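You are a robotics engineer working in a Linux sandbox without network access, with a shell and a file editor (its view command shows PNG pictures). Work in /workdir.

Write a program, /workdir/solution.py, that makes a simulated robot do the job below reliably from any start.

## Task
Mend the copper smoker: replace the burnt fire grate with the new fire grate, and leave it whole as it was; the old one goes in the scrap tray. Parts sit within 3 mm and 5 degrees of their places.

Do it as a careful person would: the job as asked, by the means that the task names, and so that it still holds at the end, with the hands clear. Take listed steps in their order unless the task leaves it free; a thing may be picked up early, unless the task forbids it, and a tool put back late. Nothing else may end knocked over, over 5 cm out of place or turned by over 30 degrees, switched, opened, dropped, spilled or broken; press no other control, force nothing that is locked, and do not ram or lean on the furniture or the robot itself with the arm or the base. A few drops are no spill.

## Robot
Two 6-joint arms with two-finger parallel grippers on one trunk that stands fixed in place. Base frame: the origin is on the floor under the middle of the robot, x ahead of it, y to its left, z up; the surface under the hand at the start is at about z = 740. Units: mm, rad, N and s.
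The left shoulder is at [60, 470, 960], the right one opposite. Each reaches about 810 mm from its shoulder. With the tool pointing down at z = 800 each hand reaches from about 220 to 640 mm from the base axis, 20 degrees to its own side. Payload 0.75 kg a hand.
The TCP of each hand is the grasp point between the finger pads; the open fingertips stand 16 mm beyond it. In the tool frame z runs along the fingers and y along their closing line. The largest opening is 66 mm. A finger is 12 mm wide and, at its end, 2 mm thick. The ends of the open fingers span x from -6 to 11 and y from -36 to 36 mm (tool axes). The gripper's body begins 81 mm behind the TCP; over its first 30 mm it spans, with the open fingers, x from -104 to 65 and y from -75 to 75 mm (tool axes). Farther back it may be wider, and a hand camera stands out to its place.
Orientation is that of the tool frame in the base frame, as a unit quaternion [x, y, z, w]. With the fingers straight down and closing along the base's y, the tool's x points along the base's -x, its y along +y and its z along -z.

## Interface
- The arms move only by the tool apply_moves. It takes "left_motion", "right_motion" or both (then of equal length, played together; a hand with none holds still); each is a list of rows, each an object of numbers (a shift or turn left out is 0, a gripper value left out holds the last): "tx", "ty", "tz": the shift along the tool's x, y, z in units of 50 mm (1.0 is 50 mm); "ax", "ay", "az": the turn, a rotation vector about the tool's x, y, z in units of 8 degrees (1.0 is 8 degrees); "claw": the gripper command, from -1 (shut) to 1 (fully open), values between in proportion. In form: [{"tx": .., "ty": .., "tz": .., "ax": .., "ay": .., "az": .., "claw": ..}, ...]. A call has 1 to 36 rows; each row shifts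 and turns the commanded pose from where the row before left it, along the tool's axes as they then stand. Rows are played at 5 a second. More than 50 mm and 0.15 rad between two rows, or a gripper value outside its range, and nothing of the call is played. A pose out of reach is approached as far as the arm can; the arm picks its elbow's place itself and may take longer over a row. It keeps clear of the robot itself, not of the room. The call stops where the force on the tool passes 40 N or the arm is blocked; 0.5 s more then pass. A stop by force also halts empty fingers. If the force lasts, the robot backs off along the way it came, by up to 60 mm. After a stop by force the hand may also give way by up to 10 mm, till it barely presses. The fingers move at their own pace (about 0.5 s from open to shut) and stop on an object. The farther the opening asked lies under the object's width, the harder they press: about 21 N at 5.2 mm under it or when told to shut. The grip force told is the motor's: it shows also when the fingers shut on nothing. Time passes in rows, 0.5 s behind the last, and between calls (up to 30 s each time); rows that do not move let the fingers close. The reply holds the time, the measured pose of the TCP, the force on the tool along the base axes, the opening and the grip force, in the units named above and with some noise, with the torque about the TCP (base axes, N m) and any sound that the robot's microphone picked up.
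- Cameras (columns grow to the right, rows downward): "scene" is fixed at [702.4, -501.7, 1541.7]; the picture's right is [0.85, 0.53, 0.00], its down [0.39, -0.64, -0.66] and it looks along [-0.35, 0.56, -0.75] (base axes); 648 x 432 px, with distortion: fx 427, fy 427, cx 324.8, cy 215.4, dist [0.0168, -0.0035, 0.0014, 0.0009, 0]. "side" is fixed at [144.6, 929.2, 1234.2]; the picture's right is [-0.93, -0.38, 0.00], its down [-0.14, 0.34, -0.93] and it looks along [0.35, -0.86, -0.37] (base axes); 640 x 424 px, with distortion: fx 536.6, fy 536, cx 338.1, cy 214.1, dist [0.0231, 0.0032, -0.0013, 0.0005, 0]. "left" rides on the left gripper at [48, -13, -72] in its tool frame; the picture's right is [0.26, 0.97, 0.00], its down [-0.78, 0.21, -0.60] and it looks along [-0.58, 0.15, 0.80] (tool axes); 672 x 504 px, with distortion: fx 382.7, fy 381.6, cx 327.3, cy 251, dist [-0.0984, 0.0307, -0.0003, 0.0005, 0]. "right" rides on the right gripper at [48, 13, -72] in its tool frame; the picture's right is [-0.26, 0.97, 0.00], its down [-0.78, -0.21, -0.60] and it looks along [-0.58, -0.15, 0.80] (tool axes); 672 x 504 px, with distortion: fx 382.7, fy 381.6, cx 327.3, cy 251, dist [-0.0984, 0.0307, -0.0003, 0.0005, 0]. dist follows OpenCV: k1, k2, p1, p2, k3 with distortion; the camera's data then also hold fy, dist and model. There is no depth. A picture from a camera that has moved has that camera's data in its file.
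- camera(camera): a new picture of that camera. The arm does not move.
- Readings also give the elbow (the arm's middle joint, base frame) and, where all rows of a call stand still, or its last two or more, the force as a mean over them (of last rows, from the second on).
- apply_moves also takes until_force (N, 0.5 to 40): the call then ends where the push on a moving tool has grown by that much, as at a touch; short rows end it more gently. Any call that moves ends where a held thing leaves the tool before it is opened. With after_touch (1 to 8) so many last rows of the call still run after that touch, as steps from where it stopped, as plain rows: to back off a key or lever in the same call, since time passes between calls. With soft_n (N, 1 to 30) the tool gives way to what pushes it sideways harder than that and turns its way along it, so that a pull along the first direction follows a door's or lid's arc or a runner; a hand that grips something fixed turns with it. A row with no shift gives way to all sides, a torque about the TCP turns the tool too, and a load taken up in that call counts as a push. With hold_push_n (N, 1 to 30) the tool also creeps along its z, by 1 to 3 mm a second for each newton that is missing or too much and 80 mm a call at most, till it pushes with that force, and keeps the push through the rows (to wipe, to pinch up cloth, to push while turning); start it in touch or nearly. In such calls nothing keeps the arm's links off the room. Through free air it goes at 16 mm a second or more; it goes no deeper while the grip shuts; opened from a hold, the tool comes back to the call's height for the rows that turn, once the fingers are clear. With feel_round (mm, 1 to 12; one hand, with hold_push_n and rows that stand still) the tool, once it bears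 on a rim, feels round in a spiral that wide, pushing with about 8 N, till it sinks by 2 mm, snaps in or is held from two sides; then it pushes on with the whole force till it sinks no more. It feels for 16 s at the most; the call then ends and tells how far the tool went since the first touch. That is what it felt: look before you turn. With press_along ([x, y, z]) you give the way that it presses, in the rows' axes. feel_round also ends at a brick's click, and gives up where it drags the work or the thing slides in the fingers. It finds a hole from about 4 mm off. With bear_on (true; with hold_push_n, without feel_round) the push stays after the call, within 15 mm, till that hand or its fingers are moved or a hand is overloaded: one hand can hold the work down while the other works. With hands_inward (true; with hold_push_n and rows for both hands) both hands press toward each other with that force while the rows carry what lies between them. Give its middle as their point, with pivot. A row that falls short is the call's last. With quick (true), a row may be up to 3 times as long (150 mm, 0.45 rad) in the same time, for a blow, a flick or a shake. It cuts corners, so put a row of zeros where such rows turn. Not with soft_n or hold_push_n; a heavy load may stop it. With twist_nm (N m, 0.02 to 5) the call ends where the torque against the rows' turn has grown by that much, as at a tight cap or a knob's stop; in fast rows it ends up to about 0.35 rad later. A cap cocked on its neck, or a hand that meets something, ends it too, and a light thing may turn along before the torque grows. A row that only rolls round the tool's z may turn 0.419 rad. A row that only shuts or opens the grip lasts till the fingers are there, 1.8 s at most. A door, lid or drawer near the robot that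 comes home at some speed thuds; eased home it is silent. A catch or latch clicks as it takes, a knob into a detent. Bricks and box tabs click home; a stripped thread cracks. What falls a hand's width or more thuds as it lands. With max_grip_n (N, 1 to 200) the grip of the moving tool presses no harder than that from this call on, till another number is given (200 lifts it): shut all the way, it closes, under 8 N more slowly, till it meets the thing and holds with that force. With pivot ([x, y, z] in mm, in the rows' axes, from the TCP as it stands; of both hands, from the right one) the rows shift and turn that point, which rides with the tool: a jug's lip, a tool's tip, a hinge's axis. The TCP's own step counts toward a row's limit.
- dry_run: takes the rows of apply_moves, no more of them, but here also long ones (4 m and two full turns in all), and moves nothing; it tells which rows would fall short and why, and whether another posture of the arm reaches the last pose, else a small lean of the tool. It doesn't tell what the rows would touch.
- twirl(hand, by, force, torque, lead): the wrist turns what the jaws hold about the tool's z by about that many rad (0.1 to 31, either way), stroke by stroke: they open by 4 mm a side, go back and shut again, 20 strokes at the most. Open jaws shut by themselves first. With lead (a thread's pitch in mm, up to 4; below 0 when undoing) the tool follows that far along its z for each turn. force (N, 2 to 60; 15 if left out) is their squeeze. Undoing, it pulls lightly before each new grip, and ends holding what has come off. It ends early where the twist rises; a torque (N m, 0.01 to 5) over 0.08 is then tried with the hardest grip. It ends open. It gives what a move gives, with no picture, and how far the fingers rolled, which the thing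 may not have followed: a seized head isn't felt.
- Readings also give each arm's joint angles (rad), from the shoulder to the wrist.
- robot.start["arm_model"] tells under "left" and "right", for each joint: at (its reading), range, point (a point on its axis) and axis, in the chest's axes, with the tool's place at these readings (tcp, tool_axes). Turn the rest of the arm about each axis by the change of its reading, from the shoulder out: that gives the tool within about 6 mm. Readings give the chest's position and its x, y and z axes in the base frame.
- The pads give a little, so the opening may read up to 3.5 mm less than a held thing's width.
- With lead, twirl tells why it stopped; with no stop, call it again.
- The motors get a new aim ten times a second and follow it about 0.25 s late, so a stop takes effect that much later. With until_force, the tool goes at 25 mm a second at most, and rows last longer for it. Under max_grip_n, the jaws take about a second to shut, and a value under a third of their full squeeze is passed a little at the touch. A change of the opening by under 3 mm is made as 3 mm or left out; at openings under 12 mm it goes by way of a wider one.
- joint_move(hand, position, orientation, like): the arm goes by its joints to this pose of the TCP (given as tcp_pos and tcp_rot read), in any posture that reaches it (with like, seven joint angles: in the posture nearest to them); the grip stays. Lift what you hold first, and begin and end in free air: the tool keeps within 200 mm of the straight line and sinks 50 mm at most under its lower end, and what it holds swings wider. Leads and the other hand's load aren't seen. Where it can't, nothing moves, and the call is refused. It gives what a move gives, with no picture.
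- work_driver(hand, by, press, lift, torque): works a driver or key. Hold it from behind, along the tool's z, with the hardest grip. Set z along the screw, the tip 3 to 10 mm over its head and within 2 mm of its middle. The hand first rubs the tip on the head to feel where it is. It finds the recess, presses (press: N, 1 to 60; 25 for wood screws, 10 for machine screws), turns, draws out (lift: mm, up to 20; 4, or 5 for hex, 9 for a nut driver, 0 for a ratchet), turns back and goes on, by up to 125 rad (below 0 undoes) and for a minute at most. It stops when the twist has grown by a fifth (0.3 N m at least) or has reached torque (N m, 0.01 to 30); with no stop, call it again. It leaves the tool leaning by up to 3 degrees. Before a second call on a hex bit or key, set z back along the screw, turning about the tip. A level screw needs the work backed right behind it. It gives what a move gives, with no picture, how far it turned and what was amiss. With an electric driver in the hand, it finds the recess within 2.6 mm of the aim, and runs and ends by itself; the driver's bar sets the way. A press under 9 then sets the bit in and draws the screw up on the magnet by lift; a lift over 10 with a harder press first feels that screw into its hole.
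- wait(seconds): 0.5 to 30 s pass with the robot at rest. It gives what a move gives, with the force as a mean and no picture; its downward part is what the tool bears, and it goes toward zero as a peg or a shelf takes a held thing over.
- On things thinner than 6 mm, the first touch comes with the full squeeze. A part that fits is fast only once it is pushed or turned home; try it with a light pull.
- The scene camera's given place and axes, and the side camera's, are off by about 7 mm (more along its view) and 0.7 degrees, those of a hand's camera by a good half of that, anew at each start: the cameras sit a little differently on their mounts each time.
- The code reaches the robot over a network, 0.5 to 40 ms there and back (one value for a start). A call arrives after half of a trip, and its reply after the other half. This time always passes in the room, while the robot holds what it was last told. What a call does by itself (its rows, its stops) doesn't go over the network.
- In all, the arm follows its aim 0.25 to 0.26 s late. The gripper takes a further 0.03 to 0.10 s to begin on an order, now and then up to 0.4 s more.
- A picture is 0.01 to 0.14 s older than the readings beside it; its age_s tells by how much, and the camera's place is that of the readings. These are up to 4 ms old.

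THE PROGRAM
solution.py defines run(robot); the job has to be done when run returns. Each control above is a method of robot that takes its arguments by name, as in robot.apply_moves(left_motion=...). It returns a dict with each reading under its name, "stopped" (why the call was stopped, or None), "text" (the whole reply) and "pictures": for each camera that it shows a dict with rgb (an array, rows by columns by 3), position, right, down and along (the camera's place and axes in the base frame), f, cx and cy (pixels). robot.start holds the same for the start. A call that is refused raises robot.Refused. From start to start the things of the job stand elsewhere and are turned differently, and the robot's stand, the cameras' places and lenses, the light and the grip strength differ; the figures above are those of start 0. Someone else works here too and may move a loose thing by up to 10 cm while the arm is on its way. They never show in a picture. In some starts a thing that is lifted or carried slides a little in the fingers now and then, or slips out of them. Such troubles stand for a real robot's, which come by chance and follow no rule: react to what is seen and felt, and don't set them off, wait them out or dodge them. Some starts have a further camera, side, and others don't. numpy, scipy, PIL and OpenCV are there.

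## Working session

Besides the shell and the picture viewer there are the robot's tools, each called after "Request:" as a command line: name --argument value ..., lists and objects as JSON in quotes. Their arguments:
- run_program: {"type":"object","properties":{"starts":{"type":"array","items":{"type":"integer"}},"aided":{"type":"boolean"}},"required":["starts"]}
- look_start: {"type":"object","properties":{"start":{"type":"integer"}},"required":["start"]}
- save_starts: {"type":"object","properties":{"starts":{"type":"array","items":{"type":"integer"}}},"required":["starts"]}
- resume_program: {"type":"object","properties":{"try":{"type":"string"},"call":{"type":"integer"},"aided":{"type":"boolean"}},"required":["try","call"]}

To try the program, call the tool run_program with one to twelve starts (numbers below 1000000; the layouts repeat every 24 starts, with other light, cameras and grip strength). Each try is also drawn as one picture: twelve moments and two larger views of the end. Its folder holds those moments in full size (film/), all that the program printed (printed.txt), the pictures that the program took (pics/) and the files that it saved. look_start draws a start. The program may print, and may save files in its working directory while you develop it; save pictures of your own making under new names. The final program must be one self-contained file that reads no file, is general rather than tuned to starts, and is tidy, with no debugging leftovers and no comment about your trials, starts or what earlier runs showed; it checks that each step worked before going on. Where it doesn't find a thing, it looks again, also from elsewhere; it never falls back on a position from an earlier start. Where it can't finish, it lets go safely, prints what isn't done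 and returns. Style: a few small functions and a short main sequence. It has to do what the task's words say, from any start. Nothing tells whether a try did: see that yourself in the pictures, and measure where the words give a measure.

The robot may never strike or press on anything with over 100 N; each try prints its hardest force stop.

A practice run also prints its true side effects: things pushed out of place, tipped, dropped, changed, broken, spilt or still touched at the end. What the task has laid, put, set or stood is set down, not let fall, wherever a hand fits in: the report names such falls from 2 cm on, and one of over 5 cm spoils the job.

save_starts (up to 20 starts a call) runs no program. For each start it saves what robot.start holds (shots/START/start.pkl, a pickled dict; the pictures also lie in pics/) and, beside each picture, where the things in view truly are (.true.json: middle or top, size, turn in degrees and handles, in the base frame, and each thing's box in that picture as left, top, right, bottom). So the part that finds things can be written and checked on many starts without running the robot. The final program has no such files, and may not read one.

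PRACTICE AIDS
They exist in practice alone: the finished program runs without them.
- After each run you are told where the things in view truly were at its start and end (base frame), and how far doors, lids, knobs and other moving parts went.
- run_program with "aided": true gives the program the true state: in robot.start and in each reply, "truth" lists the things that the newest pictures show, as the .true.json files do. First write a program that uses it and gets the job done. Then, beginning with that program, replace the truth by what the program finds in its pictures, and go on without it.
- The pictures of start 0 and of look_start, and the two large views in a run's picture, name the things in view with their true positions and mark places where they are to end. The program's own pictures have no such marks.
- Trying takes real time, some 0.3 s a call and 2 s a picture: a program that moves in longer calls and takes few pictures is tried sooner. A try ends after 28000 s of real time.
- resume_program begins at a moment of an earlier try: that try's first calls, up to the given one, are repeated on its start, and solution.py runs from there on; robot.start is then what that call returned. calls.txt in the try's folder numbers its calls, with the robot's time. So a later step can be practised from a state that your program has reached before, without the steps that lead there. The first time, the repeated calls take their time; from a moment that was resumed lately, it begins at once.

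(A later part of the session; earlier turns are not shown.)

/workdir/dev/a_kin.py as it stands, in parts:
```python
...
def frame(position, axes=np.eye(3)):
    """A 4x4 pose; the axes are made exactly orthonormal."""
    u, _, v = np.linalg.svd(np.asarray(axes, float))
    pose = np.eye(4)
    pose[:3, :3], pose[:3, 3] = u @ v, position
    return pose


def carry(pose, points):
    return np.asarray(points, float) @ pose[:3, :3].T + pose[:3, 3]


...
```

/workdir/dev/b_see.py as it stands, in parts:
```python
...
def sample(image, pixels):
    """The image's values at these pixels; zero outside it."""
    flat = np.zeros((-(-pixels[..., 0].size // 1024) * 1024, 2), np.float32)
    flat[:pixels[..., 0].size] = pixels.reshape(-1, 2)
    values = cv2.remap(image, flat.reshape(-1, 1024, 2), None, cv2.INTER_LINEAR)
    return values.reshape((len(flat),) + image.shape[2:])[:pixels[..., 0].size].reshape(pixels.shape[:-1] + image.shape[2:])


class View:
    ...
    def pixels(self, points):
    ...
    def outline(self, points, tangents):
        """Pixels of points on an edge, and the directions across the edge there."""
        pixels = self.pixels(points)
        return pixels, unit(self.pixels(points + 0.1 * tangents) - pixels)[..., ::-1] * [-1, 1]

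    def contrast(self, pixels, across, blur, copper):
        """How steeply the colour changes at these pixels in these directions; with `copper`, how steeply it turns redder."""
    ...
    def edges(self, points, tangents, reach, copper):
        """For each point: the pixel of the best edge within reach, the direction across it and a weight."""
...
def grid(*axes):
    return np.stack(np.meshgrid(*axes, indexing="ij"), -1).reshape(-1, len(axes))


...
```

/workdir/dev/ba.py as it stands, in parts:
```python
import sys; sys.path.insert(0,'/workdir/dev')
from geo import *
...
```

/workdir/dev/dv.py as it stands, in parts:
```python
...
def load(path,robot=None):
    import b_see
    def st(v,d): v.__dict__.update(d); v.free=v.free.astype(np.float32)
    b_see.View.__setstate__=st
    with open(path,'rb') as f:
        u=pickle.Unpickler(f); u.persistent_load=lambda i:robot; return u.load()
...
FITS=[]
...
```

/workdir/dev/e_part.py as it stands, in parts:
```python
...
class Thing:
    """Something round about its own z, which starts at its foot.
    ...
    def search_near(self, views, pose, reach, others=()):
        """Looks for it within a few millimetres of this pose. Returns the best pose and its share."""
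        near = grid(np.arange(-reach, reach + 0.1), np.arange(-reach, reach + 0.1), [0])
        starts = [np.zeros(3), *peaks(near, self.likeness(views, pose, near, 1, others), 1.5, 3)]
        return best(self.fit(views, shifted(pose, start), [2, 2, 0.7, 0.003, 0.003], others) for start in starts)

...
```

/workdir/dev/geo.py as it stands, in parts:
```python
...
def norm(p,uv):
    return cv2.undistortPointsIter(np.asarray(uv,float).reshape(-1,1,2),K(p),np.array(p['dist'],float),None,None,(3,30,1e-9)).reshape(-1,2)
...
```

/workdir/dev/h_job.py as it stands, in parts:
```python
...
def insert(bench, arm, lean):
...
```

```bash
cd /workdir; for s in 26 27 28; do echo == $s; grep -v "^low\|^PLAN\|^CK" runs/016_start$s/log.txt | cut -c1-75 | awk '{printf "%s | ", $0; if (NR%2==0) print ""}'; done | head -150
```

```text
== 26
rec fun @335.4 147.7 847.5 d(-0.2 0.6 -0.5) t(-0.1 -0.0) 0.67 |  + smo @335.3 147.8 740.0 d(-0.3 0.7 0.0) t(-0.0 0.0) 0.49 | 
rec fun @335.4 147.9 847.5 d(0.0 0.2 0.1) t(-0.2 -0.0) 0.67 |  + smo @335.3 147.9 740.0 d(0.0 0.0 0.0) t(0.0 0.0) 0.49 | 
grip fun @335.5 147.8 847.6 d(0.1 -0.1 0.1) t(-0.2 0.0) 24.30 F(4.4 -4.8 -0 | hold fun @332.9 149.7 859.6 d(-1.0 -1.0 -0.5) t(0.9 -0.9) 0.50 F(-1.8 0.0 - | 
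lift fun @334.1 150.2 917.7 d(0.0 0.0 0.0) t(1.1 -1.0) 24.30 F(-0.5 0.2 -6. | hold fun @343.8 359.5 788.0 d(0.7 -0.9 -0.1) t(-1.2 1.0) 0.64 F(1.1 0.6 3.7 | 
rec fun @340.1 359.8 739.8 d(-0.2 -0.6 -0.5) t(-0.1 0.1) 0.73 | TRUTH fun F(7.5 -3.4 -0.8) n77 pop true (array([339., 356., 740.]), 0) body | 
rec spa @330.5 146.9 883.5 d(-5.1 -0.2 -0.5) t(-0.0 -0.0) 0.73 |  + smo @331.2 146.7 739.8 d(1.0 -1.0 -0.2) t(0.0 -0.0) 0.98 | 
rec spa @330.5 147.0 883.5 d(-0.0 0.2 -0.1) t(-0.0 -0.0) 0.74 |  + smo @331.3 146.9 739.8 d(0.1 0.2 0.0) t(0.0 -0.0) 0.93 | 
grip spa @330.4 146.9 883.4 d(-0.1 -0.1 -0.0) t(-0.1 0.2) 12.50 F(6.8 -7.3  | hold spa @330.7 147.3 899.2 d(0.3 0.9 -0.4) t(-0.1 -0.6) 0.77 F(0.0 0.3 -6. | 
lift spa @330.3 147.6 904.8 d(0.0 0.0 0.0) t(0.3 -0.2) 12.50 F(1.0 -1.7 -5. | hold spa @341.5 500.8 784.8 d(0.1 0.0 -0.2) t(-0.2 0.3) 0.62 F(2.4 0.1 3.9) | 
rec spa @339.8 498.0 739.6 d(0.1 -1.2 0.2) t(-0.0 0.0) 0.72 | TRUTH spa F(7.8 1.1 -3.6) n100 pop true (array([340., 495., 740.]), 0) body | 
rec fue @330.4 146.8 763.9 d(-0.1 -0.0 -0.1) t(-0.0 -0.0) 0.86 |  + smo @331.2 146.6 739.8 d(-0.1 -0.3 -0.1) t(-0.0 -0.0) 0.95 | 
rec fue @330.3 147.1 763.8 d(-0.1 0.2 -0.1) t(0.0 0.0) 0.77 |  + smo @331.2 146.8 739.8 d(0.0 0.2 0.0) t(0.0 -0.0) 0.93 | 
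grip fue @329.9 147.5 764.3 d(-0.4 0.4 0.5) t(0.2 -0.2) 54.00 F(-4.6 5.3 -0 | hold fue @331.8 148.3 777.0 d(2.5 -2.1 -2.1) t(-0.9 0.2) 0.73 F(0.8 0.2 -6. | 
lift fue @332.9 146.5 893.3 d(0.0 0.0 0.0) t(-1.0 0.5) 54.00 F(-1.3 -0.3 -5 | hold fue @259.9 299.7 787.2 d(-1.9 1.0 0.4) t(0.5 0.1) 0.82 F(1.0 -1.3 4.5) | 
rec fue @261.3 300.1 740.3 d(0.2 0.3 0.7) t(-0.0 0.0) 0.91 | TRUTH fue F(3.3 -3.8 -2.8) n122 pop true (array([260., 296., 740.]), 0) bod | 
rec lin @331.4 147.6 763.4 d(0.9 0.7 -0.6) t(0.0 -0.0) 0.48 |  + smo @331.2 147.0 739.7 d(-0.0 0.2 -0.1) t(-0.0 -0.0) 1.00 | 
rec lin @330.8 147.7 763.1 d(-0.7 0.1 -0.2) t(0.0 0.0) 0.49 |  + smo @331.0 147.0 739.8 d(-0.2 -0.0 0.1) t(-0.0 -0.0) 0.69 | 
grip lin @331.1 147.5 763.2 d(0.3 -0.2 0.1) t(-0.1 0.1) 2.30 F(1.9 -2.7 -0. | hold lin @329.9 149.9 774.2 d(-0.3 -1.6 -2.4) t(1.1 -0.3) 0.70 F(-0.5 -1.1  | 
lift lin @328.5 146.6 889.6 d(0.0 0.0 0.0) t(1.2 -0.1) 2.30 F(0.5 -0.6 -7.3 | hold lin @303.5 621.7 788.0 d(1.8 1.1 0.6) t(-1.3 -0.9) 0.81 F(1.2 0.7 3.3) | 
rec lin @300.2 619.5 739.5 d(-0.0 -0.5 1.1) t(-0.0 0.0) 0.48 | TRUTH lin F(8.1 3.6 -1.0) n146 pop true (array([301., 618., 740.]), 0) body | 
rec smo @331.1 147.3 739.4 d(0.0 0.2 -0.4) t(0.0 -0.0) 0.62 |  + bur @330.2 147.9 744.0 d(-0.3 1.0 0.0) t(-0.0 -0.0) 0.47 | 
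rec smo @330.9 147.3 737.8 d(-0.2 -0.0 -1.6) t(0.0 -0.1) 0.89 |  + bur @330.1 147.7 744.1 d(-0.1 -0.1 0.0) t(-0.0 -0.0) 0.43 | 
grip bur @330.4 147.7 743.8 d(0.3 -0.0 -0.3) t(-0.0 0.0) 12.90 F(1.2 -1.9 6 | hold bur @329.9 149.5 760.8 d(-1.0 0.0 0.1) t(0.1 -0.4) 0.47 F(-1.0 1.3 -6. | 
lift bur @330.0 149.2 871.7 d(0.0 0.0 0.0) t(0.1 -0.3) 12.90 F(0.2 -0.9 -5. | hold bur @260.8 -1.9 782.3 d(1.7 -2.9 -1.8) t(-0.3 0.7) 0.71 F(1.9 -2.4 3.4 | 
rec bur @259.0 0.7 740.0 d(-1.2 0.5 0.1) t(-0.1 -0.0) 0.50 | TRUTH bur F(5.3 -13.3 0.5) n165 pop true (array([255.,  -3., 740.]), 0) bod | 
rec bur @259.6 -2.1 740.2 d(0.5 -2.8 0.2) t(-0.0 0.0) 0.72 | rec bur @259.5 -2.1 740.2 d(-0.0 -0.0 0.0) t(-0.0 0.0) 0.40 | 
rec bur @338.3 91.3 740.0 d(78.7 93.4 -0.2) t(0.0 -0.0) 0.43 | rec bur @228.6 -94.0 740.2 d(-31.0 -91.9 0.0) t(-0.0 0.0) 0.79 | 
rec bur @228.4 -93.8 740.3 d(-0.2 0.2 0.1) t(-0.0 -0.0) 0.77 | rec bur @228.3 -94.0 740.4 d(-0.1 -0.2 0.1) t(-0.0 0.0) 0.71 | 
grip bur @228.1 -93.1 740.6 d(-0.2 0.9 0.2) t(0.1 -0.0) 12.90 F(-4.0 -10.1  | hold bur @227.6 -95.7 757.8 d(0.0 -0.4 -0.1) t(0.3 0.1) 0.71 F(0.0 -0.5 -8. | 
lift bur @227.9 -95.0 783.4 d(0.0 0.0 0.0) t(0.1 0.3) 12.90 F(0.2 -0.8 -7.0 | hold bur @392.0 -128.7 788.3 d(0.0 -0.0 0.1) t(0.1 -0.0) 0.56 F(1.3 2.5 3.6 | 
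rec bur @393.0 -128.0 743.9 d(0.4 -0.1 -0.7) t(-0.0 -0.0) 0.70 | TRUTH bur F(9.2 9.7 0.3) n196  true (array([ 388., -130.,  744.]), 0) body  | 
rec new @580.1 212.0 740.0 d(-0.7 0.6 0.2) t(-0.1 0.1) 0.77 | rec new @580.1 212.0 740.4 d(0.1 -0.0 0.4) t(-0.1 0.1) 0.68 | 
grip new @580.1 211.6 738.4 d(-0.0 -0.4 -1.9) t(-0.2 0.1) 12.90 F(0.3 0.1 5 | hold new @579.6 213.2 757.2 d(1.9 0.1 0.9) t(-0.3 0.1) 0.71 F(-0.6 1.0 -5.6 | 
lift new @578.7 212.1 783.2 d(0.0 0.0 0.0) t(-0.1 0.2) 12.90 F(-0.5 0.8 -6. | hold new @385.6 246.1 900.4 d(-0.7 0.6 1.2) t(-0.3 0.3) 0.80 F(9.0 -5.0 2.3 | 
rec smo @330.7 147.9 739.9 d(-0.1 0.6 2.1) t(-0.0 0.0) 0.83 | hold new @331.8 148.7 875.0 d(-0.1 0.2 0.3) t(0.0 0.0) 0.75 F(0.9 -1.4 3.9) | 
rec smo @330.8 147.2 739.1 d(0.1 -0.7 -0.8) t(0.0 0.0) 0.59 |  + new @329.7 146.6 744.1 d(-1.1 0.1 0.7) t(-0.1 -0.0) 0.65 | 
TRUTH new F(-5.7 7.1 -2.4) n233  true (array([327., 142., 744.]), 0) body ( | rec lin @300.5 619.2 739.6 d(0.3 -0.3 0.1) t(-0.0 0.0) 0.45 | 
rec lin @300.5 619.3 739.2 d(0.3 -0.2 -0.3) t(-0.0 0.1) 0.49 | rec lin @300.5 619.3 738.6 d(-0.0 0.0 -0.5) t(-0.0 0.0) 0.48 | 
grip lin @301.1 618.2 738.8 d(0.6 -1.1 0.1) t(-0.0 0.1) 2.30 F(6.4 2.9 -1.2 | hold lin @301.3 619.4 757.9 d(-0.5 -0.2 -1.4) t(0.2 0.6) 0.70 F(0.0 0.0 -9. | 
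lift lin @302.1 619.9 782.7 d(0.0 0.0 0.0) t(0.3 0.4) 2.30 F(-0.9 0.5 -8.0) | hold lin @227.7 112.9 902.3 d(-0.1 -0.2 -0.1) t(-0.1 -0.0) 0.80 F(-3.3 9.9  | 
rec smo @306.7 141.8 740.0 d(-24.1 -5.4 0.9) t(-0.0 -0.0) 0.36 | == 27
rec fun @372.4 130.0 848.3 d(-0.2 0.0 0.3) t(-0.1 0.0) 0.70 |  + smo @371.6 129.6 740.0 d(-1.0 -0.3 -0.0) t(0.0 0.0) 0.36 | 
rec fun @372.5 130.1 848.5 d(0.1 0.1 0.3) t(-0.2 0.0) 0.69 |  + smo @372.2 130.3 740.0 d(0.5 0.7 0.0) t(-0.0 -0.0) 0.36 | 
grip fun @372.3 130.6 847.8 d(-0.2 0.5 -0.8) t(0.1 -0.1) 24.30 F(-1.7 2.3 2 | hold fun @371.1 131.3 864.2 d(0.7 -0.1 0.2) t(0.5 -0.4) 0.69 F(-1.7 2.0 -6. | 
lift fun @371.5 132.1 921.8 d(0.0 0.0 0.0) t(0.8 -0.7) 24.30 F(-3.8 4.8 -7. | hold fun @361.7 341.7 785.5 d(0.1 -0.0 0.1) t(-0.4 -0.3) 0.70 F(1.3 -0.4 4. | 
rec fun @360.0 340.9 740.5 d(-0.0 -0.1 -0.2) t(-0.1 -0.0) 0.73 | TRUTH fun F(7.9 -4.4 -1.2) n72 pop true (array([360., 342., 740.]), 0) body | 
rec spa @371.6 131.0 884.6 d(-1.1 1.1 0.6) t(-0.0 -0.0) 0.71 |  + smo @372.0 130.9 740.1 d(-0.1 0.5 0.1) t(0.0 -0.0) 1.00 | 
rec spa @371.6 131.0 884.9 d(0.1 0.0 0.3) t(-0.0 0.0) 0.70 |  + smo @372.0 130.9 740.2 d(-0.0 0.1 0.1) t(0.0 -0.0) 0.98 | 
grip spa @371.8 131.0 882.8 d(0.2 0.0 -2.0) t(-0.2 0.0) 12.40 F(3.0 -2.4 5. | hold spa @371.0 131.9 900.3 d(0.4 0.9 0.9) t(0.8 -0.5) 0.71 F(0.0 0.4 -6.9) | 
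lift spa @371.3 132.3 904.6 d(0.0 0.0 0.0) t(0.8 -0.7) 12.40 F(-0.7 1.0 -6. | hold spa @381.4 480.6 785.5 d(0.1 0.1 -0.3) t(-0.2 -0.4) 0.71 F(2.6 -0.2 3. | 
rec spa @380.4 480.5 740.5 d(0.2 0.1 -0.9) t(-0.0 0.0) 0.70 | TRUTH spa F(8.5 -0.3 -3.9) n92 pop true (array([380., 481., 740.]), 0) body | 
rec fue @371.6 131.3 765.1 d(-1.0 1.4 1.1) t(-0.0 0.0) 0.83 |  + smo @371.9 131.1 740.1 d(-0.1 0.2 -0.1) t(0.0 -0.0) 0.99 | 
rec fue @371.6 131.4 765.3 d(0.0 0.1 0.2) t(-0.0 -0.0) 0.81 |  + smo @372.0 131.2 740.3 d(0.0 0.0 0.2) t(0.0 -0.0) 0.97 | 
grip fue @370.6 132.3 763.0 d(-1.0 0.9 -2.3) t(0.2 -0.1) 54.40 F(-0.7 0.8 3 | hold fue @366.8 135.5 783.0 d(-5.0 5.2 1.8) t(2.9 -2.7) 0.39 F(-1.6 2.5 -5. | 
lift fue @366.6 134.9 896.6 d(0.0 0.0 0.0) t(2.9 -2.5) 54.40 F(-0.4 2.3 -5. | hold fue @267.9 277.0 785.7 d(7.1 -5.1 0.6) t(-3.3 1.9) 0.80 F(1.6 -1.1 4.9 | 
rec fue @260.1 278.2 741.1 d(-1.0 -0.7 0.2) t(0.0 0.0) 0.78 | TRUTH fue F(-0.1 -0.2 -5.8) n111 pop true (array([260., 279., 740.]), 0) bo | 
rec lin @372.5 130.2 762.6 d(-0.2 0.3 -1.4) t(0.0 -0.0) 0.61 |  + smo @371.9 131.0 740.2 d(-0.1 -0.2 -0.1) t(0.0 -0.0) 1.00 | 
rec lin @372.3 130.9 763.1 d(-0.2 0.7 0.6) t(0.1 -0.1) 0.47 |  + smo @371.8 131.2 740.3 d(-0.1 0.2 0.1) t(0.0 -0.0) 0.95 | 
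grip lin @371.9 131.0 762.0 d(-0.4 0.1 -1.1) t(0.1 -0.1) 1.30 F(-1.5 2.0 3. | hold lin @369.3 133.6 771.2 d(-0.2 -1.4 0.5) t(1.2 -0.7) 0.59 F(-0.3 -0.1 - | 
lift lin @369.3 131.8 886.9 d(0.0 0.0 0.0) t(1.2 -0.7) 1.50 F(-0.2 1.3 -7.5 | hold lin @306.4 583.3 790.3 d(3.3 1.3 0.6) t(-2.1 -1.1) 0.80 F(1.0 1.1 2.9) | 
rec lin @300.3 580.6 740.2 d(-0.2 0.4 -0.4) t(0.1 0.1) 0.59 | TRUTH lin F(8.2 3.0 -0.7) n131 pop true (array([300., 581., 740.]), 0) body | 
rec smo @371.7 132.3 739.3 d(-0.1 1.1 -1.0) t(0.0 0.0) 0.91 |  + bur @371.5 132.3 744.0 d(-1.1 2.4 0.0) t(0.0 0.0) 0.42 | 
rec smo @371.6 132.5 739.6 d(-0.1 0.2 0.3) t(0.0 -0.0) 0.84 |  + bur @371.5 132.4 744.2 d(-0.0 0.1 0.1) t(-0.0 -0.0) 0.37 | 
grip bur @371.6 131.8 744.6 d(0.1 -0.6 0.4) t(-0.0 0.2) 12.80 F(-1.2 1.3 -0 | hold bur @369.1 134.4 759.1 d(-0.2 0.8 0.3) t(0.5 -0.6) 0.40 F(-0.8 1.1 -7. | 
lift bur @370.1 134.7 869.7 d(0.0 0.0 0.0) t(0.7 -0.8) 12.80 F(-0.7 0.3 -6. | hold bur @258.9 -4.8 783.0 d(1.9 -3.6 -0.9) t(-0.2 1.1) 0.57 F(0.5 -2.4 4.2 | 
rec bur @257.9 -0.3 739.7 d(-0.8 -0.7 0.5) t(-0.1 -0.0) 0.68 | TRUTH bur F(6.1 -13.6 0.5) n152 pop true (array([257.,   1., 740.]), 0) bod | 
rec bur @258.5 -1.1 740.0 d(0.6 -0.8 0.2) t(-0.1 0.0) 0.68 | rec bur @258.5 -1.2 740.0 d(0.0 -0.0 -0.0) t(-0.2 -0.0) 0.69 | 
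grip bur @258.5 -0.8 740.1 d(0.0 0.4 0.1) t(-0.0 -0.1) 12.60 F(1.9 3.5 -0.3 | hold bur @256.4 -5.8 748.0 d(0.5 0.2 -0.4) t(0.3 1.2) 0.64 F(-0.6 -0.3 -5.7 | 
lift bur @258.0 -6.3 773.2 d(0.0 0.0 0.0) t(0.4 1.4) 12.60 F(-0.4 -0.3 -7.5 | hold bur @544.8 -309.2 789.5 d(-0.0 0.2 -0.2) t(-0.0 -0.1) 0.66 F(2.0 0.8 3 | 
rec bur @543.4 -308.7 743.9 d(0.1 -0.1 -0.7) t(-0.1 -0.1) 0.74 | TRUTH bur F(13.8 4.2 0.2) n177  true (array([ 541., -308.,  744.]), 0) body | 
rec new @389.4 -61.3 740.0 d(0.4 -0.2 -0.1) t(-0.1 0.0) 0.73 | rec new @389.4 -61.4 740.1 d(-0.0 -0.1 0.2) t(-0.2 0.0) 0.76 | 
grip new @389.6 -61.6 739.9 d(0.2 -0.3 -0.3) t(-0.0 0.0) 12.60 F(-0.7 -0.1  | hold new @389.5 -60.4 759.7 d(0.3 0.1 0.4) t(-0.1 -0.1) 0.90 F(1.2 0.9 -5.8 | 
lift new @389.2 -62.2 781.3 d(0.0 0.0 0.0) t(0.1 0.2) 12.60 F(-0.2 -0.4 -6. | hold new @256.2 0.6 783.2 d(0.0 -0.0 0.1) t(0.2 -0.0) 0.78 F(1.0 3.3 2.4) n | 
rec new @259.9 0.5 739.8 d(-1.0 -1.4 -1.8) t(-0.2 -0.0) 0.85 | TRUTH new F(5.9 13.2 0.3) n196  true (array([259.,   3., 740.]), 0) body (a | 
rec new @259.6 1.8 740.1 d(-0.3 1.4 0.3) t(-0.1 0.0) 0.76 | rec new @259.7 2.0 740.2 d(0.1 0.1 0.0) t(-0.2 0.0) 0.71 | 
grip new @259.4 2.7 740.7 d(-0.4 0.7 0.5) t(0.1 -0.2) 12.80 F(0.9 -2.3 -0.7 | hold new @259.3 3.3 756.8 d(0.5 0.3 -0.4) t(-0.3 -0.3) 0.74 F(-0.8 1.9 -6.6 | 
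lift new @258.5 3.6 781.3 d(0.0 0.0 0.0) t(-0.1 -0.3) 12.80 F(0.2 1.3 -6.4) | hold new @421.3 230.0 898.8 d(-0.2 -0.2 -0.0) t(-0.4 0.7) 0.73 F(-1.3 0.4 - | 
rec smo @371.6 133.0 739.6 d(-0.0 0.4 0.0) t(-0.0 -0.0) 0.56 | hold new @370.6 132.2 877.6 d(0.1 0.1 0.1) t(-0.0 0.1) 0.73 F(6.4 -6.2 3.1) | 
rec smo @371.5 132.4 739.4 d(-0.1 -0.6 -0.2) t(0.0 -0.0) 0.94 |  + new @371.1 131.4 744.1 d(-0.6 -0.5 -0.9) t(-0.1 -0.1) 0.66 | 
TRUTH new F(8.7 -9.1 0.3) n236  true (array([370., 132., 744.]), 0) body (a | rec lin @300.4 581.2 739.3 d(0.1 0.6 -0.8) t(0.1 0.1) 0.62 | 
rec lin @300.1 581.1 739.9 d(-0.3 -0.1 0.6) t(0.0 0.2) 0.60 | grip lin @300.5 580.3 739.5 d(0.4 -0.8 -0.5) t(0.1 0.0) 1.90 F(-4.5 -1.1 0. | 
hold lin @303.0 581.6 764.2 d(1.1 -0.1 0.8) t(-0.8 -0.1) 0.67 F(0.3 -0.9 -8 | lift lin @301.7 581.7 789.6 d(0.0 0.0 0.0) t(-1.1 -0.3) 1.90 F(-1.6 -0.4 -8 | 
hold lin @265.2 88.2 902.1 d(-0.1 -0.1 0.0) t(0.5 0.1) 0.77 F(-4.8 11.2 -5. | rec smo @319.4 52.7 740.0 d(-52.1 -79.7 0.6) t(-0.0 0.0) 0.14 | 
== 28
rec fun @380.2 157.9 847.4 d(0.5 0.2 -0.6) t(-0.1 -0.0) 0.72 |  + smo @379.3 157.6 740.0 d(-0.3 -0.1 -0.0) t(0.0 0.0) 0.48 | 
rec fun @380.1 157.7 847.4 d(-0.1 -0.2 0.0) t(-0.1 0.0) 0.71 |  + smo @379.8 158.3 740.0 d(0.4 0.7 -0.0) t(-0.0 -0.0) 0.45 | 
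grip fun @379.7 157.7 847.0 d(-0.3 -0.1 -0.4) t(-0.1 0.1) 24.00 F(9.6 -9.0  | hold fun @371.7 162.9 864.2 d(-7.0 5.8 0.3) t(5.1 -3.6) 0.60 F(-0.5 -0.2 -6 | 
lift fun @373.6 163.1 924.2 d(0.0 0.0 0.0) t(4.9 -3.5) 24.00 F(-0.8 -0.2 -6 | hold fun @340.3 363.1 781.8 d(-0.6 1.9 -5.7) t(1.1 -1.1) 0.65 F(0.7 -0.9 2. | 
rec fun @342.3 360.7 739.3 d(-1.6 0.4 -0.2) t(-0.0 -0.0) 0.71 | TRUTH fun F(0.4 -0.8 -6.1) n75 pop true (array([336., 361., 740.]), 0) body | 
rec spa @366.1 163.2 884.1 d(-13.6 5.4 0.1) t(0.0 -0.0) 0.74 |  + smo @365.9 163.7 739.9 d(-0.3 -0.1 -0.1) t(0.0 -0.0) 0.95 | 
rec spa @366.3 163.2 883.8 d(0.2 0.1 -0.3) t(0.0 -0.0) 0.75 |  + smo @366.0 163.7 739.8 d(0.2 0.1 -0.1) t(0.0 -0.0) 0.89 | 
grip spa @366.8 162.6 884.7 d(0.5 -0.6 0.9) t(0.0 -0.0) 12.50 F(-1.4 1.6 -0 | hold spa @365.9 164.0 898.4 d(0.4 0.4 -0.7) t(0.2 -0.5) 0.84 F(0.5 -0.1 -5. | 
lift spa @366.4 163.7 903.5 d(0.0 0.0 0.0) t(0.4 -0.6) 12.50 F(0.6 0.7 -5.4 | hold spa @381.2 501.6 785.6 d(0.2 0.2 0.2) t(-0.6 -0.2) 0.59 F(1.2 0.8 4.0) | 
rec spa @382.7 499.8 739.9 d(0.0 0.1 -2.1) t(0.0 -0.0) 0.70 | TRUTH spa F(8.4 -0.5 -4.4) n97 pop true (array([377., 501., 740.]), 0) body | 
rec fue @366.3 163.7 764.0 d(0.2 0.5 -0.0) t(-0.0 -0.0) 0.87 |  + smo @366.1 164.0 739.8 d(0.1 0.3 0.0) t(0.0 -0.0) 0.93 | 
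rec fue @366.6 163.5 763.8 d(0.3 -0.2 -0.2) t(-0.0 0.0) 0.83 |  + smo @366.3 163.7 739.6 d(0.2 -0.3 -0.2) t(0.0 0.0) 0.91 | 
grip fue @366.2 162.9 763.9 d(-0.4 -0.6 0.1) t(-0.0 0.0) 53.20 F(7.2 -6.7 - | hold fue @365.5 164.5 781.1 d(-0.2 0.3 -0.7) t(0.6 -0.6) 0.70 F(-0.1 0.5 -6 | 
lift fue @365.1 164.9 896.0 d(0.0 0.0 0.0) t(0.7 -0.5) 53.20 F(0.7 0.1 -5.9 | hold fue @300.0 581.0 785.5 d(-0.3 0.7 0.0) t(0.0 -0.5) 0.77 F(-0.1 -0.1 4. | 
rec fue @301.6 579.6 740.4 d(-0.5 0.0 0.2) t(0.1 0.0) 0.87 | TRUTH fue F(0.5 1.3 -6.2) n122 pop true (array([296., 581., 740.]), 0) body | 
rec lin @365.1 163.9 764.2 d(-1.0 0.8 0.2) t(-0.0 -0.0) 0.56 |  + smo @366.2 164.3 739.8 d(-0.1 0.6 0.2) t(0.0 0.0) 0.97 | 
rec lin @365.2 163.9 763.9 d(0.2 0.0 -0.3) t(-0.0 -0.0) 0.48 |  + smo @366.0 164.0 739.6 d(-0.2 -0.3 -0.2) t(0.0 0.0) 0.85 | 
grip lin @366.1 164.4 763.8 d(0.9 0.5 -0.1) t(-0.3 0.0) 2.50 F(7.4 -9.5 -0. | hold lin @363.6 164.3 777.7 d(-0.3 -0.1 -1.7) t(1.1 -0.5) 0.69 F(0.8 -0.1 - | 
lift lin @365.0 162.9 894.0 d(0.0 0.0 0.0) t(1.0 -0.6) 2.50 F(-0.1 -1.4 -6. | hold lin @279.5 283.7 783.3 d(0.2 -0.1 -0.2) t(-0.1 -0.3) 0.72 F(-0.4 -1.5  | 
rec lin @179.4 205.0 740.0 d(-101.5 -73.3 -0.2) t(-0.0 -0.0) 0.55 | TRUTH lin F(2.5 -3.0 -4.3) n149 pop true (array([273., 280., 740.]), 0) bod | 
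rec smo @366.0 163.9 739.5 d(0.0 -0.1 -0.1) t(0.0 -0.0) 0.50 |  + bur @365.4 164.2 744.0 d(-0.6 1.0 0.0) t(-0.0 -0.0) 0.47 | 
rec smo @366.0 163.9 738.1 d(-0.1 0.0 -1.4) t(0.1 -0.0) 0.91 |  + bur @365.4 164.1 744.3 d(-0.1 -0.1 0.3) t(0.0 0.0) 0.43 | 
grip bur @364.8 164.9 743.8 d(-0.6 0.8 -0.5) t(0.1 -0.1) 12.80 F(1.2 0.1 4. | hold bur @361.2 167.0 756.5 d(-0.1 -1.6 -0.2) t(0.9 -0.7) 0.29 F(-0.2 -0.8  | 
lift bur @363.4 167.4 869.5 d(0.0 0.0 0.0) t(0.9 -0.8) 12.80 F(-0.5 -1.2 -7 | hold bur @309.6 -2.2 782.2 d(10.1 -2.6 -1.4) t(-3.8 0.9) 0.69 F(2.2 -3.5 2. | 
rec bur @300.5 2.4 739.8 d(-0.6 1.0 0.9) t(0.0 -0.0) 0.58 | TRUTH bur F(7.8 -15.2 1.8) n169 pop true (array([292.,   3., 740.]), 0) bod | 
rec bur @299.9 3.7 740.1 d(-0.6 1.3 0.3) t(0.0 0.1) 0.72 | rec bur @299.9 3.9 740.0 d(-0.0 0.3 -0.0) t(0.1 0.1) 0.72 | 
grip bur @301.1 4.0 740.6 d(1.2 0.1 0.6) t(-0.3 -0.1) 13.00 F(2.7 5.3 -1.1) | hold bur @298.4 1.6 750.1 d(-0.6 0.3 -0.9) t(0.8 0.7) 0.78 F(-2.8 -4.3 -5.9 | 
lift bur @297.6 1.9 770.4 d(0.0 0.0 0.0) t(1.1 1.0) 13.00 F(-0.2 1.1 -5.8)  | hold bur @444.0 -270.1 790.0 d(0.4 -0.0 0.1) t(-0.3 -0.1) 0.63 F(0.8 1.6 3. | 
rec bur @442.2 -272.3 743.8 d(-2.3 -0.4 -0.4) t(-0.0 0.0) 0.68 | TRUTH bur F(-0.6 -0.6 -5.8) n197  true (array([ 435., -274.,  744.]), 0) bo | 
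rec new @432.6 -3.1 740.0 d(1.8 -1.1 0.1) t(-0.0 -0.0) 0.77 | rec new @432.4 -3.0 739.8 d(-0.2 0.2 -0.2) t(-0.0 0.1) 0.73 | 
grip new @431.7 -2.7 739.3 d(-0.8 0.3 -0.4) t(0.1 -0.1) 12.80 F(-7.5 11.2 0 | hold new @431.4 -0.5 755.8 d(0.7 -0.8 -0.2) t(-0.2 -0.4) 0.71 F(0.4 1.4 -6. | 
lift new @432.8 0.2 779.4 d(0.0 0.0 0.0) t(0.1 -0.0) 12.80 F(0.1 -1.2 -7.3) | 
```

```bash
cd /workdir/dev; cat > t_fits.py <<'E'
import sys; sys.path.insert(0,'/workdir/dev')
from h_job import *
from dv import *
def draw(f,k=-1,crop=None,scale=1,pose=None):
    tag,thing,p,share,views,others,line=f
    p=p if pose is None else pose
    v=views[k]; img=v.rgb.copy()
    pts,tan=thing.edges(p,v.eye,others,4)
    px=v.pixels(carry(p,pts)) if len(pts) else np.zeros((0,2))
    if crop:
        c=v.pixels(carry(p,[[0,0,thing.height*0.7]]))[0]; x0=int(np.clip(c[0]-crop/2,0,img.shape[1]-crop)); y0=int(np.clip(c[1]-crop/2,0,max(img.shape[0]-crop,0)))
        img=img[y0:y0+crop,x0:x0+crop]
    else: x0=y0=0
    img=cv2.resize(img,None,fx=scale,fy=scale,interpolation=cv2.INTER_CUBIC)
    fr=sample(v.free,px) if len(px) else []
    for (x,y),q in zip(px,fr):
        if abs(x)<5000 and abs(y)<5000: cv2.circle(img,(int(round((x-x0+.5)*scale-.5)),int(round((y-y0+.5)*scale-.5))),1,(0,255,0) if q>.9 else (255,0,0),-1)
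    cv2.putText(img,f'{line} {tag} {thing.name[:5]} {share:.2f}',(4,16),0,0.55,(255,255,0),2)
    return img
def mont(imgs,cols,path):
    h=max(i.shape[0] for i in imgs); w=max(i.shape[1] for i in imgs)
    out=np.zeros((h*(-(-len(imgs)//cols)),w*cols,3),np.uint8)
    for n,i in enumerate(imgs): out[n//cols*h:n//cols*h+i.shape[0],n%cols*w:n%cols*w+i.shape[1]]=i
    cv2.imwrite(path,out[...,::-1])
def fits(run): return load(f'/workdir/runs/{run}/FITS.pkl')
E
OMP_NUM_THREADS=2 python3 - <<'E'
from t_fits import *
imgs=[]
for run in ('016_start26','016_start27','016_start28'):
    F=fits(run)
    L=[f for f in F if f[1].name=='liner' and f[0]=='rec']
    if run!='016_start28': imgs+=[draw(L[2]),draw(F[-1])]
    else: imgs+=[draw(L[0]),draw(L[2])]
mont(imgs,2,'/workdir/v/f1.png')
E
```

```text
(no output)
```

View /workdir/v/f1.png

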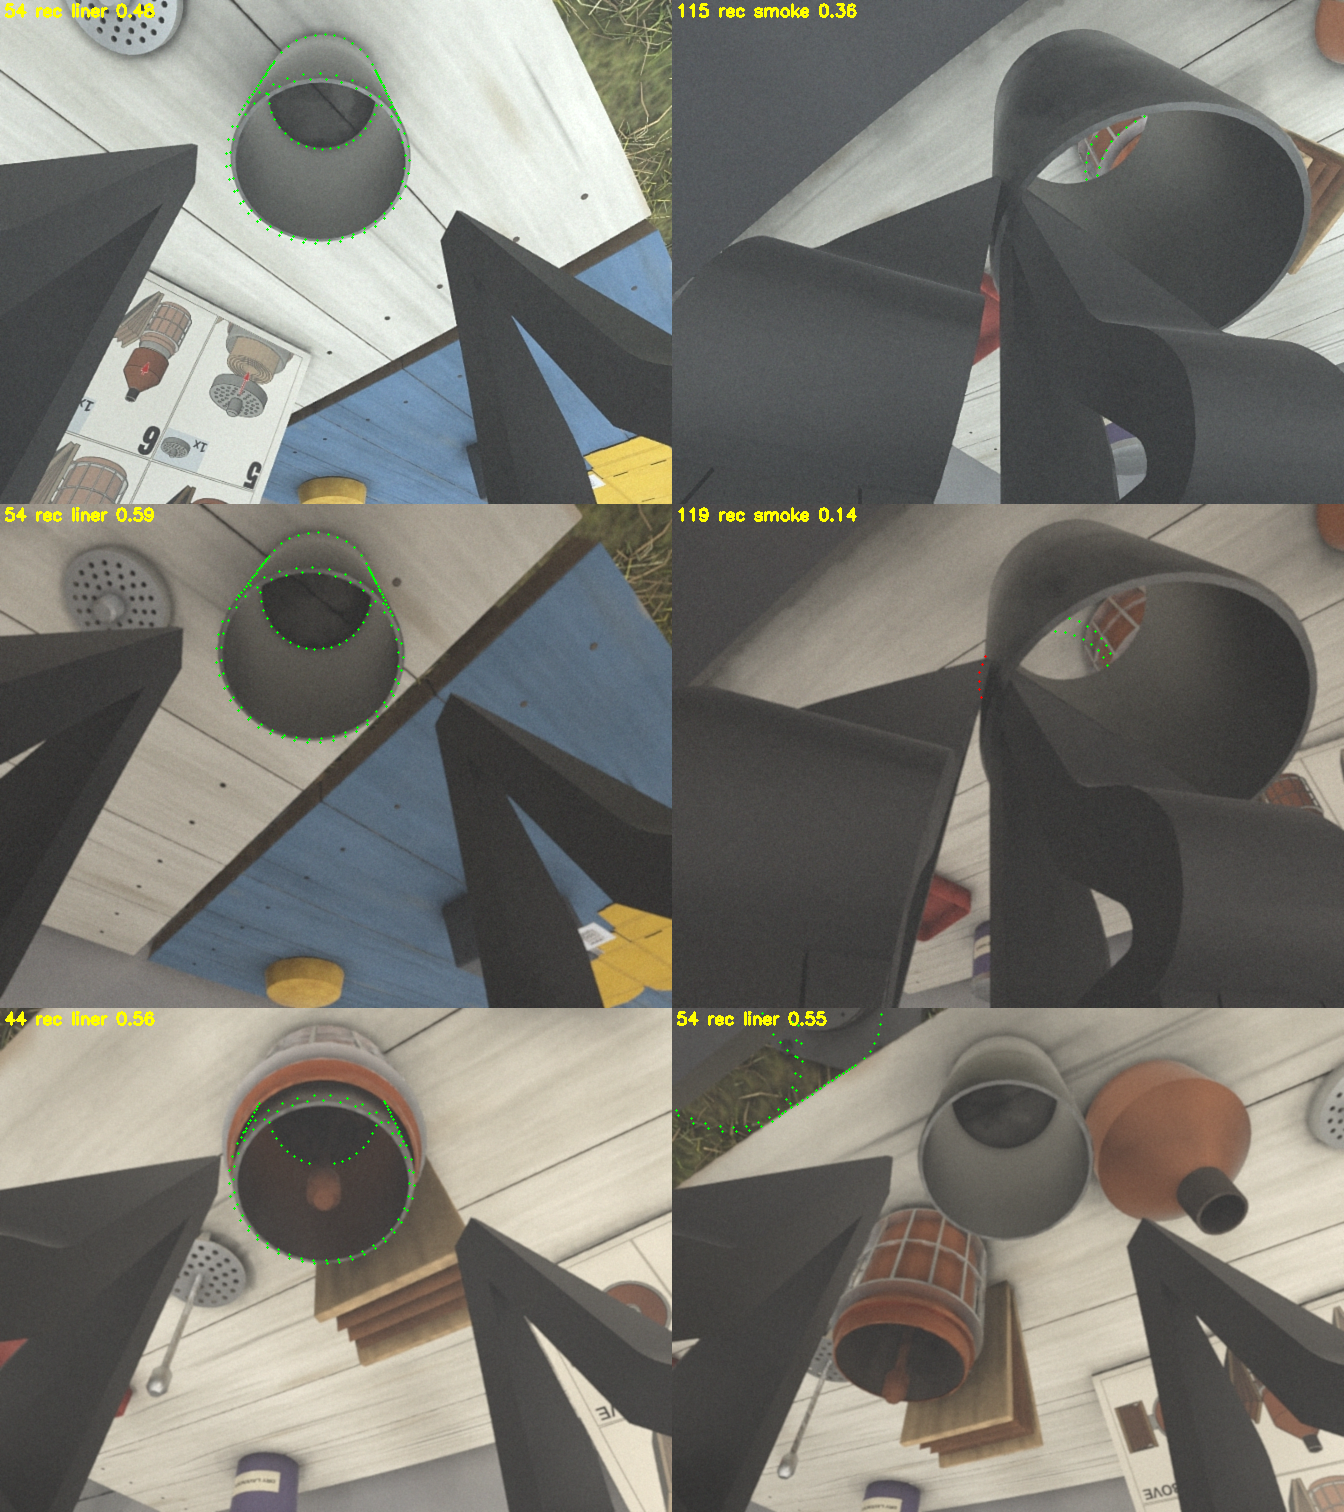

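```bash
cd /workdir/dev; OMP_NUM_THREADS=2 python3 - <<'E'
from t_fits import *
imgs=[]
for run in ('016_start26','016_start27','016_start28'):
    F=fits(run)
    L=[f for f in F if f[1].name=='liner' and f[0]=='rec']
    imgs+=[draw(L[2 if run!='016_start28' else 0],crop=260,scale=2.5)]
F=fits('016_start26'); L=[f for f in F if f[1].name=='liner' and f[0]=='hold']
imgs+=[draw(L[1],crop=400,scale=1.625)]
mont(imgs,2,'/workdir/v/f1.png')
E
```

```text
(no output)
```

View /workdir/v/f1.png

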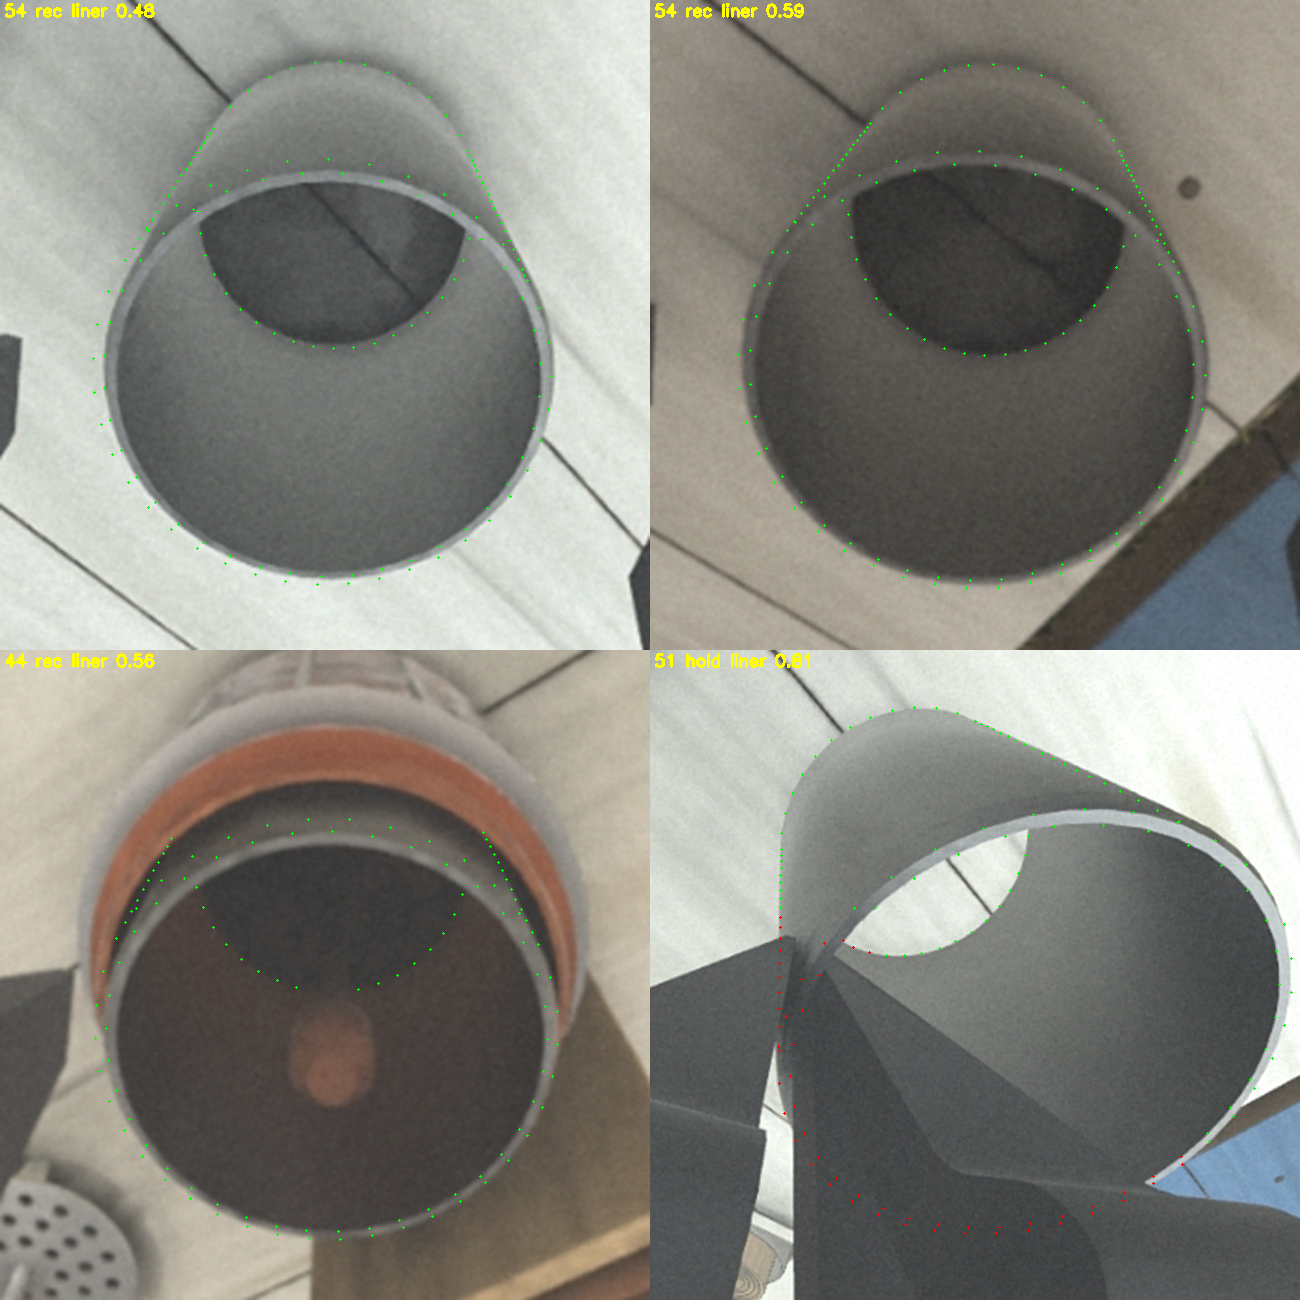

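```bash
cd /workdir/dev; cat > t_lin.py <<'E'
from t_fits import *
cases=[]
for run in ('016_start26','016_start27','016_start28'):
    F=fits(run)
    for f in F:
        if f[1].name=='liner' and f[3]>0.4 and f[2][0,3]>200: cases.append(f)
print(len(cases))
def mk(ro,ri,h): 
    t=Thing("liner", [(ro, 0), (ro, h), (ri, h), (ri, 0)], [(ro, 0), (ro, h), (ri, h), (ri, 0)],24,(144,120),Grip(106,37,20,1.5,15)); return t
for ro,ri,h in [(37.8,36,112),(37.5,35.5,112),(37,35.5,112),(37,35,112),(36.8,35,112),(36.5,35,112),(36.5,34.5,112),(37.5,36,110),(37.5,35.5,110),(38,36,108),(37,35,110)]:
    t=mk(ro,ri,h); out=[]; dz=[]
    for tag,th,p,sh,views,others,line in cases:
        t.pose=th.pose
        if tag=='hold': q,s=t.fit(views,p,[1.5,1,1.5,.015,.015],others,106)
        else:
            z=740 if p[2,3]<750 else 764
            q,s=t.search_near(views,frame([*p[:2,3],z]),2,others); dz.append(q[2,3]-z)
        out.append((tag=='hold',s))
    out=np.array(out); print(ro,ri,h,'rec %.3f hold %.3f dz %.2f'%(out[out[:,0]==0,1].mean(),out[out[:,0]==1,1].mean(),np.mean(dz)))
E
OMP_NUM_THREADS=2 python3 t_lin.py
```

```text
23
37.8 36 112 rec 0.524 hold 0.750 dz -0.59
37.5 35.5 112 rec 0.552 hold 0.559 dz -0.27
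37 35.5 112 rec 0.567 hold 0.676 dz -0.11
37 35 112 rec 0.521 hold 0.429 dz 0.21
36.8 35 112 rec 0.541 hold 0.391 dz 0.29
36.5 35 112 rec 0.526 hold 0.449 dz 0.09
36.5 34.5 112 rec 0.463 hold 0.431 dz 0.19
37.5 36 110 rec 0.531 hold 0.582 dz 0.09
37.5 35.5 110 rec 0.547 hold 0.451 dz 0.31
38 36 108 rec 0.490 hold 0.531 dz 0.06
37 35 110 rec 0.495 hold 0.372 dz 0.43
```

```bash
cd /workdir/dev; cat > t_lin2.py <<'E'
from t_fits import *
# radial profiles of contrast for circles at the rim height, best centre per view
for run in ('016_start26','016_start27','016_start28'):
    F=fits(run)
    for tag,th,p,sh,views,others,line in F:
        if th.name!='liner' or tag!='rec' or p[0,3]<200: continue
        v=views[-1]; z=(740 if p[2,3]<750 else 764)+112
        a=np.linspace(0,2*np.pi,120,endpoint=False); out=np.c_[np.cos(a),np.sin(a),0*a]; tan=np.cross(UP,out)
        res=[]
        rs=np.arange(33,39.6,0.25)
        sh_=grid(np.arange(-3,3.1,0.25),np.arange(-3,3.1,0.25),[0])
        S=[]
        for r in rs:
            px,ac=v.outline(out*r+[*p[:2,3],z]+sh_[:,None],tan)
            S.append((np.minimum(v.contrast(px,ac,0.7,False),0.25)*sample(v.free,px)).mean(1))
        S=np.array(S); k=np.unravel_index(S.argmax(),S.shape)
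        prof=S[:,k[1]]; pk=[(rs[i],round(prof[i],2)) for i in range(1,len(rs)-1) if prof[i]>=prof[i-1] and prof[i]>prof[i+1]]
        print(run[-2:],line,len(views),'dist %.0f'%np.linalg.norm(v.eye-[*p[:2,3],z]),sh_[k[1]][:2],[(float(a),float(b)) for a,b in pk])
E
OMP_NUM_THREADS=2 python3 t_lin2.py
```

```text
26 44 1 dist 155 [-1.   -0.25] [(35.25, 0.25), (36.75, 0.2), (39.0, 0.09)]
26 46 2 dist 122 [-1.5 -0.5] [(33.5, 0.03), (35.0, 0.21), (36.5, 0.17), (39.0, 0.07)]
26 54 1 dist 161 [-0.5   1.25] [(35.25, 0.24), (36.5, 0.18), (39.0, 0.03)]
26 108 1 dist 160 [-1.  1.] [(35.0, 0.24), (36.5, 0.21)]
26 109 2 dist 280 [-1.75 -0.25] [(34.5, 0.25), (36.75, 0.23)]
26 110 2 dist 123 [-1.  -0.5] [(34.0, 0.2), (35.75, 0.15), (36.5, 0.12), (37.75, 0.02), (39.25, 0.02)]
27 44 1 dist 157 [-0.75  0.25] [(35.5, 0.25), (37.25, 0.17)]
27 46 2 dist 119 [-0.75  0.25] [(35.5, 0.21), (37.0, 0.13), (39.25, 0.07)]
27 54 1 dist 159 [-0.25  0.5 ] [(35.75, 0.23), (37.5, 0.2)]
27 113 1 dist 159 [-0.25  0.  ] [(33.25, 0.03), (35.75, 0.23), (37.5, 0.2)]
27 114 2 dist 120 [-0.5   0.25] [(33.75, 0.03), (35.5, 0.19), (37.25, 0.15)]
28 44 1 dist 159 [1.25 0.  ] [(35.0, 0.25), (37.0, 0.2), (39.25, 0.08)]
28 46 2 dist 128 [ 0.5 -0.5] [(35.0, 0.21), (36.75, 0.14)]
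```

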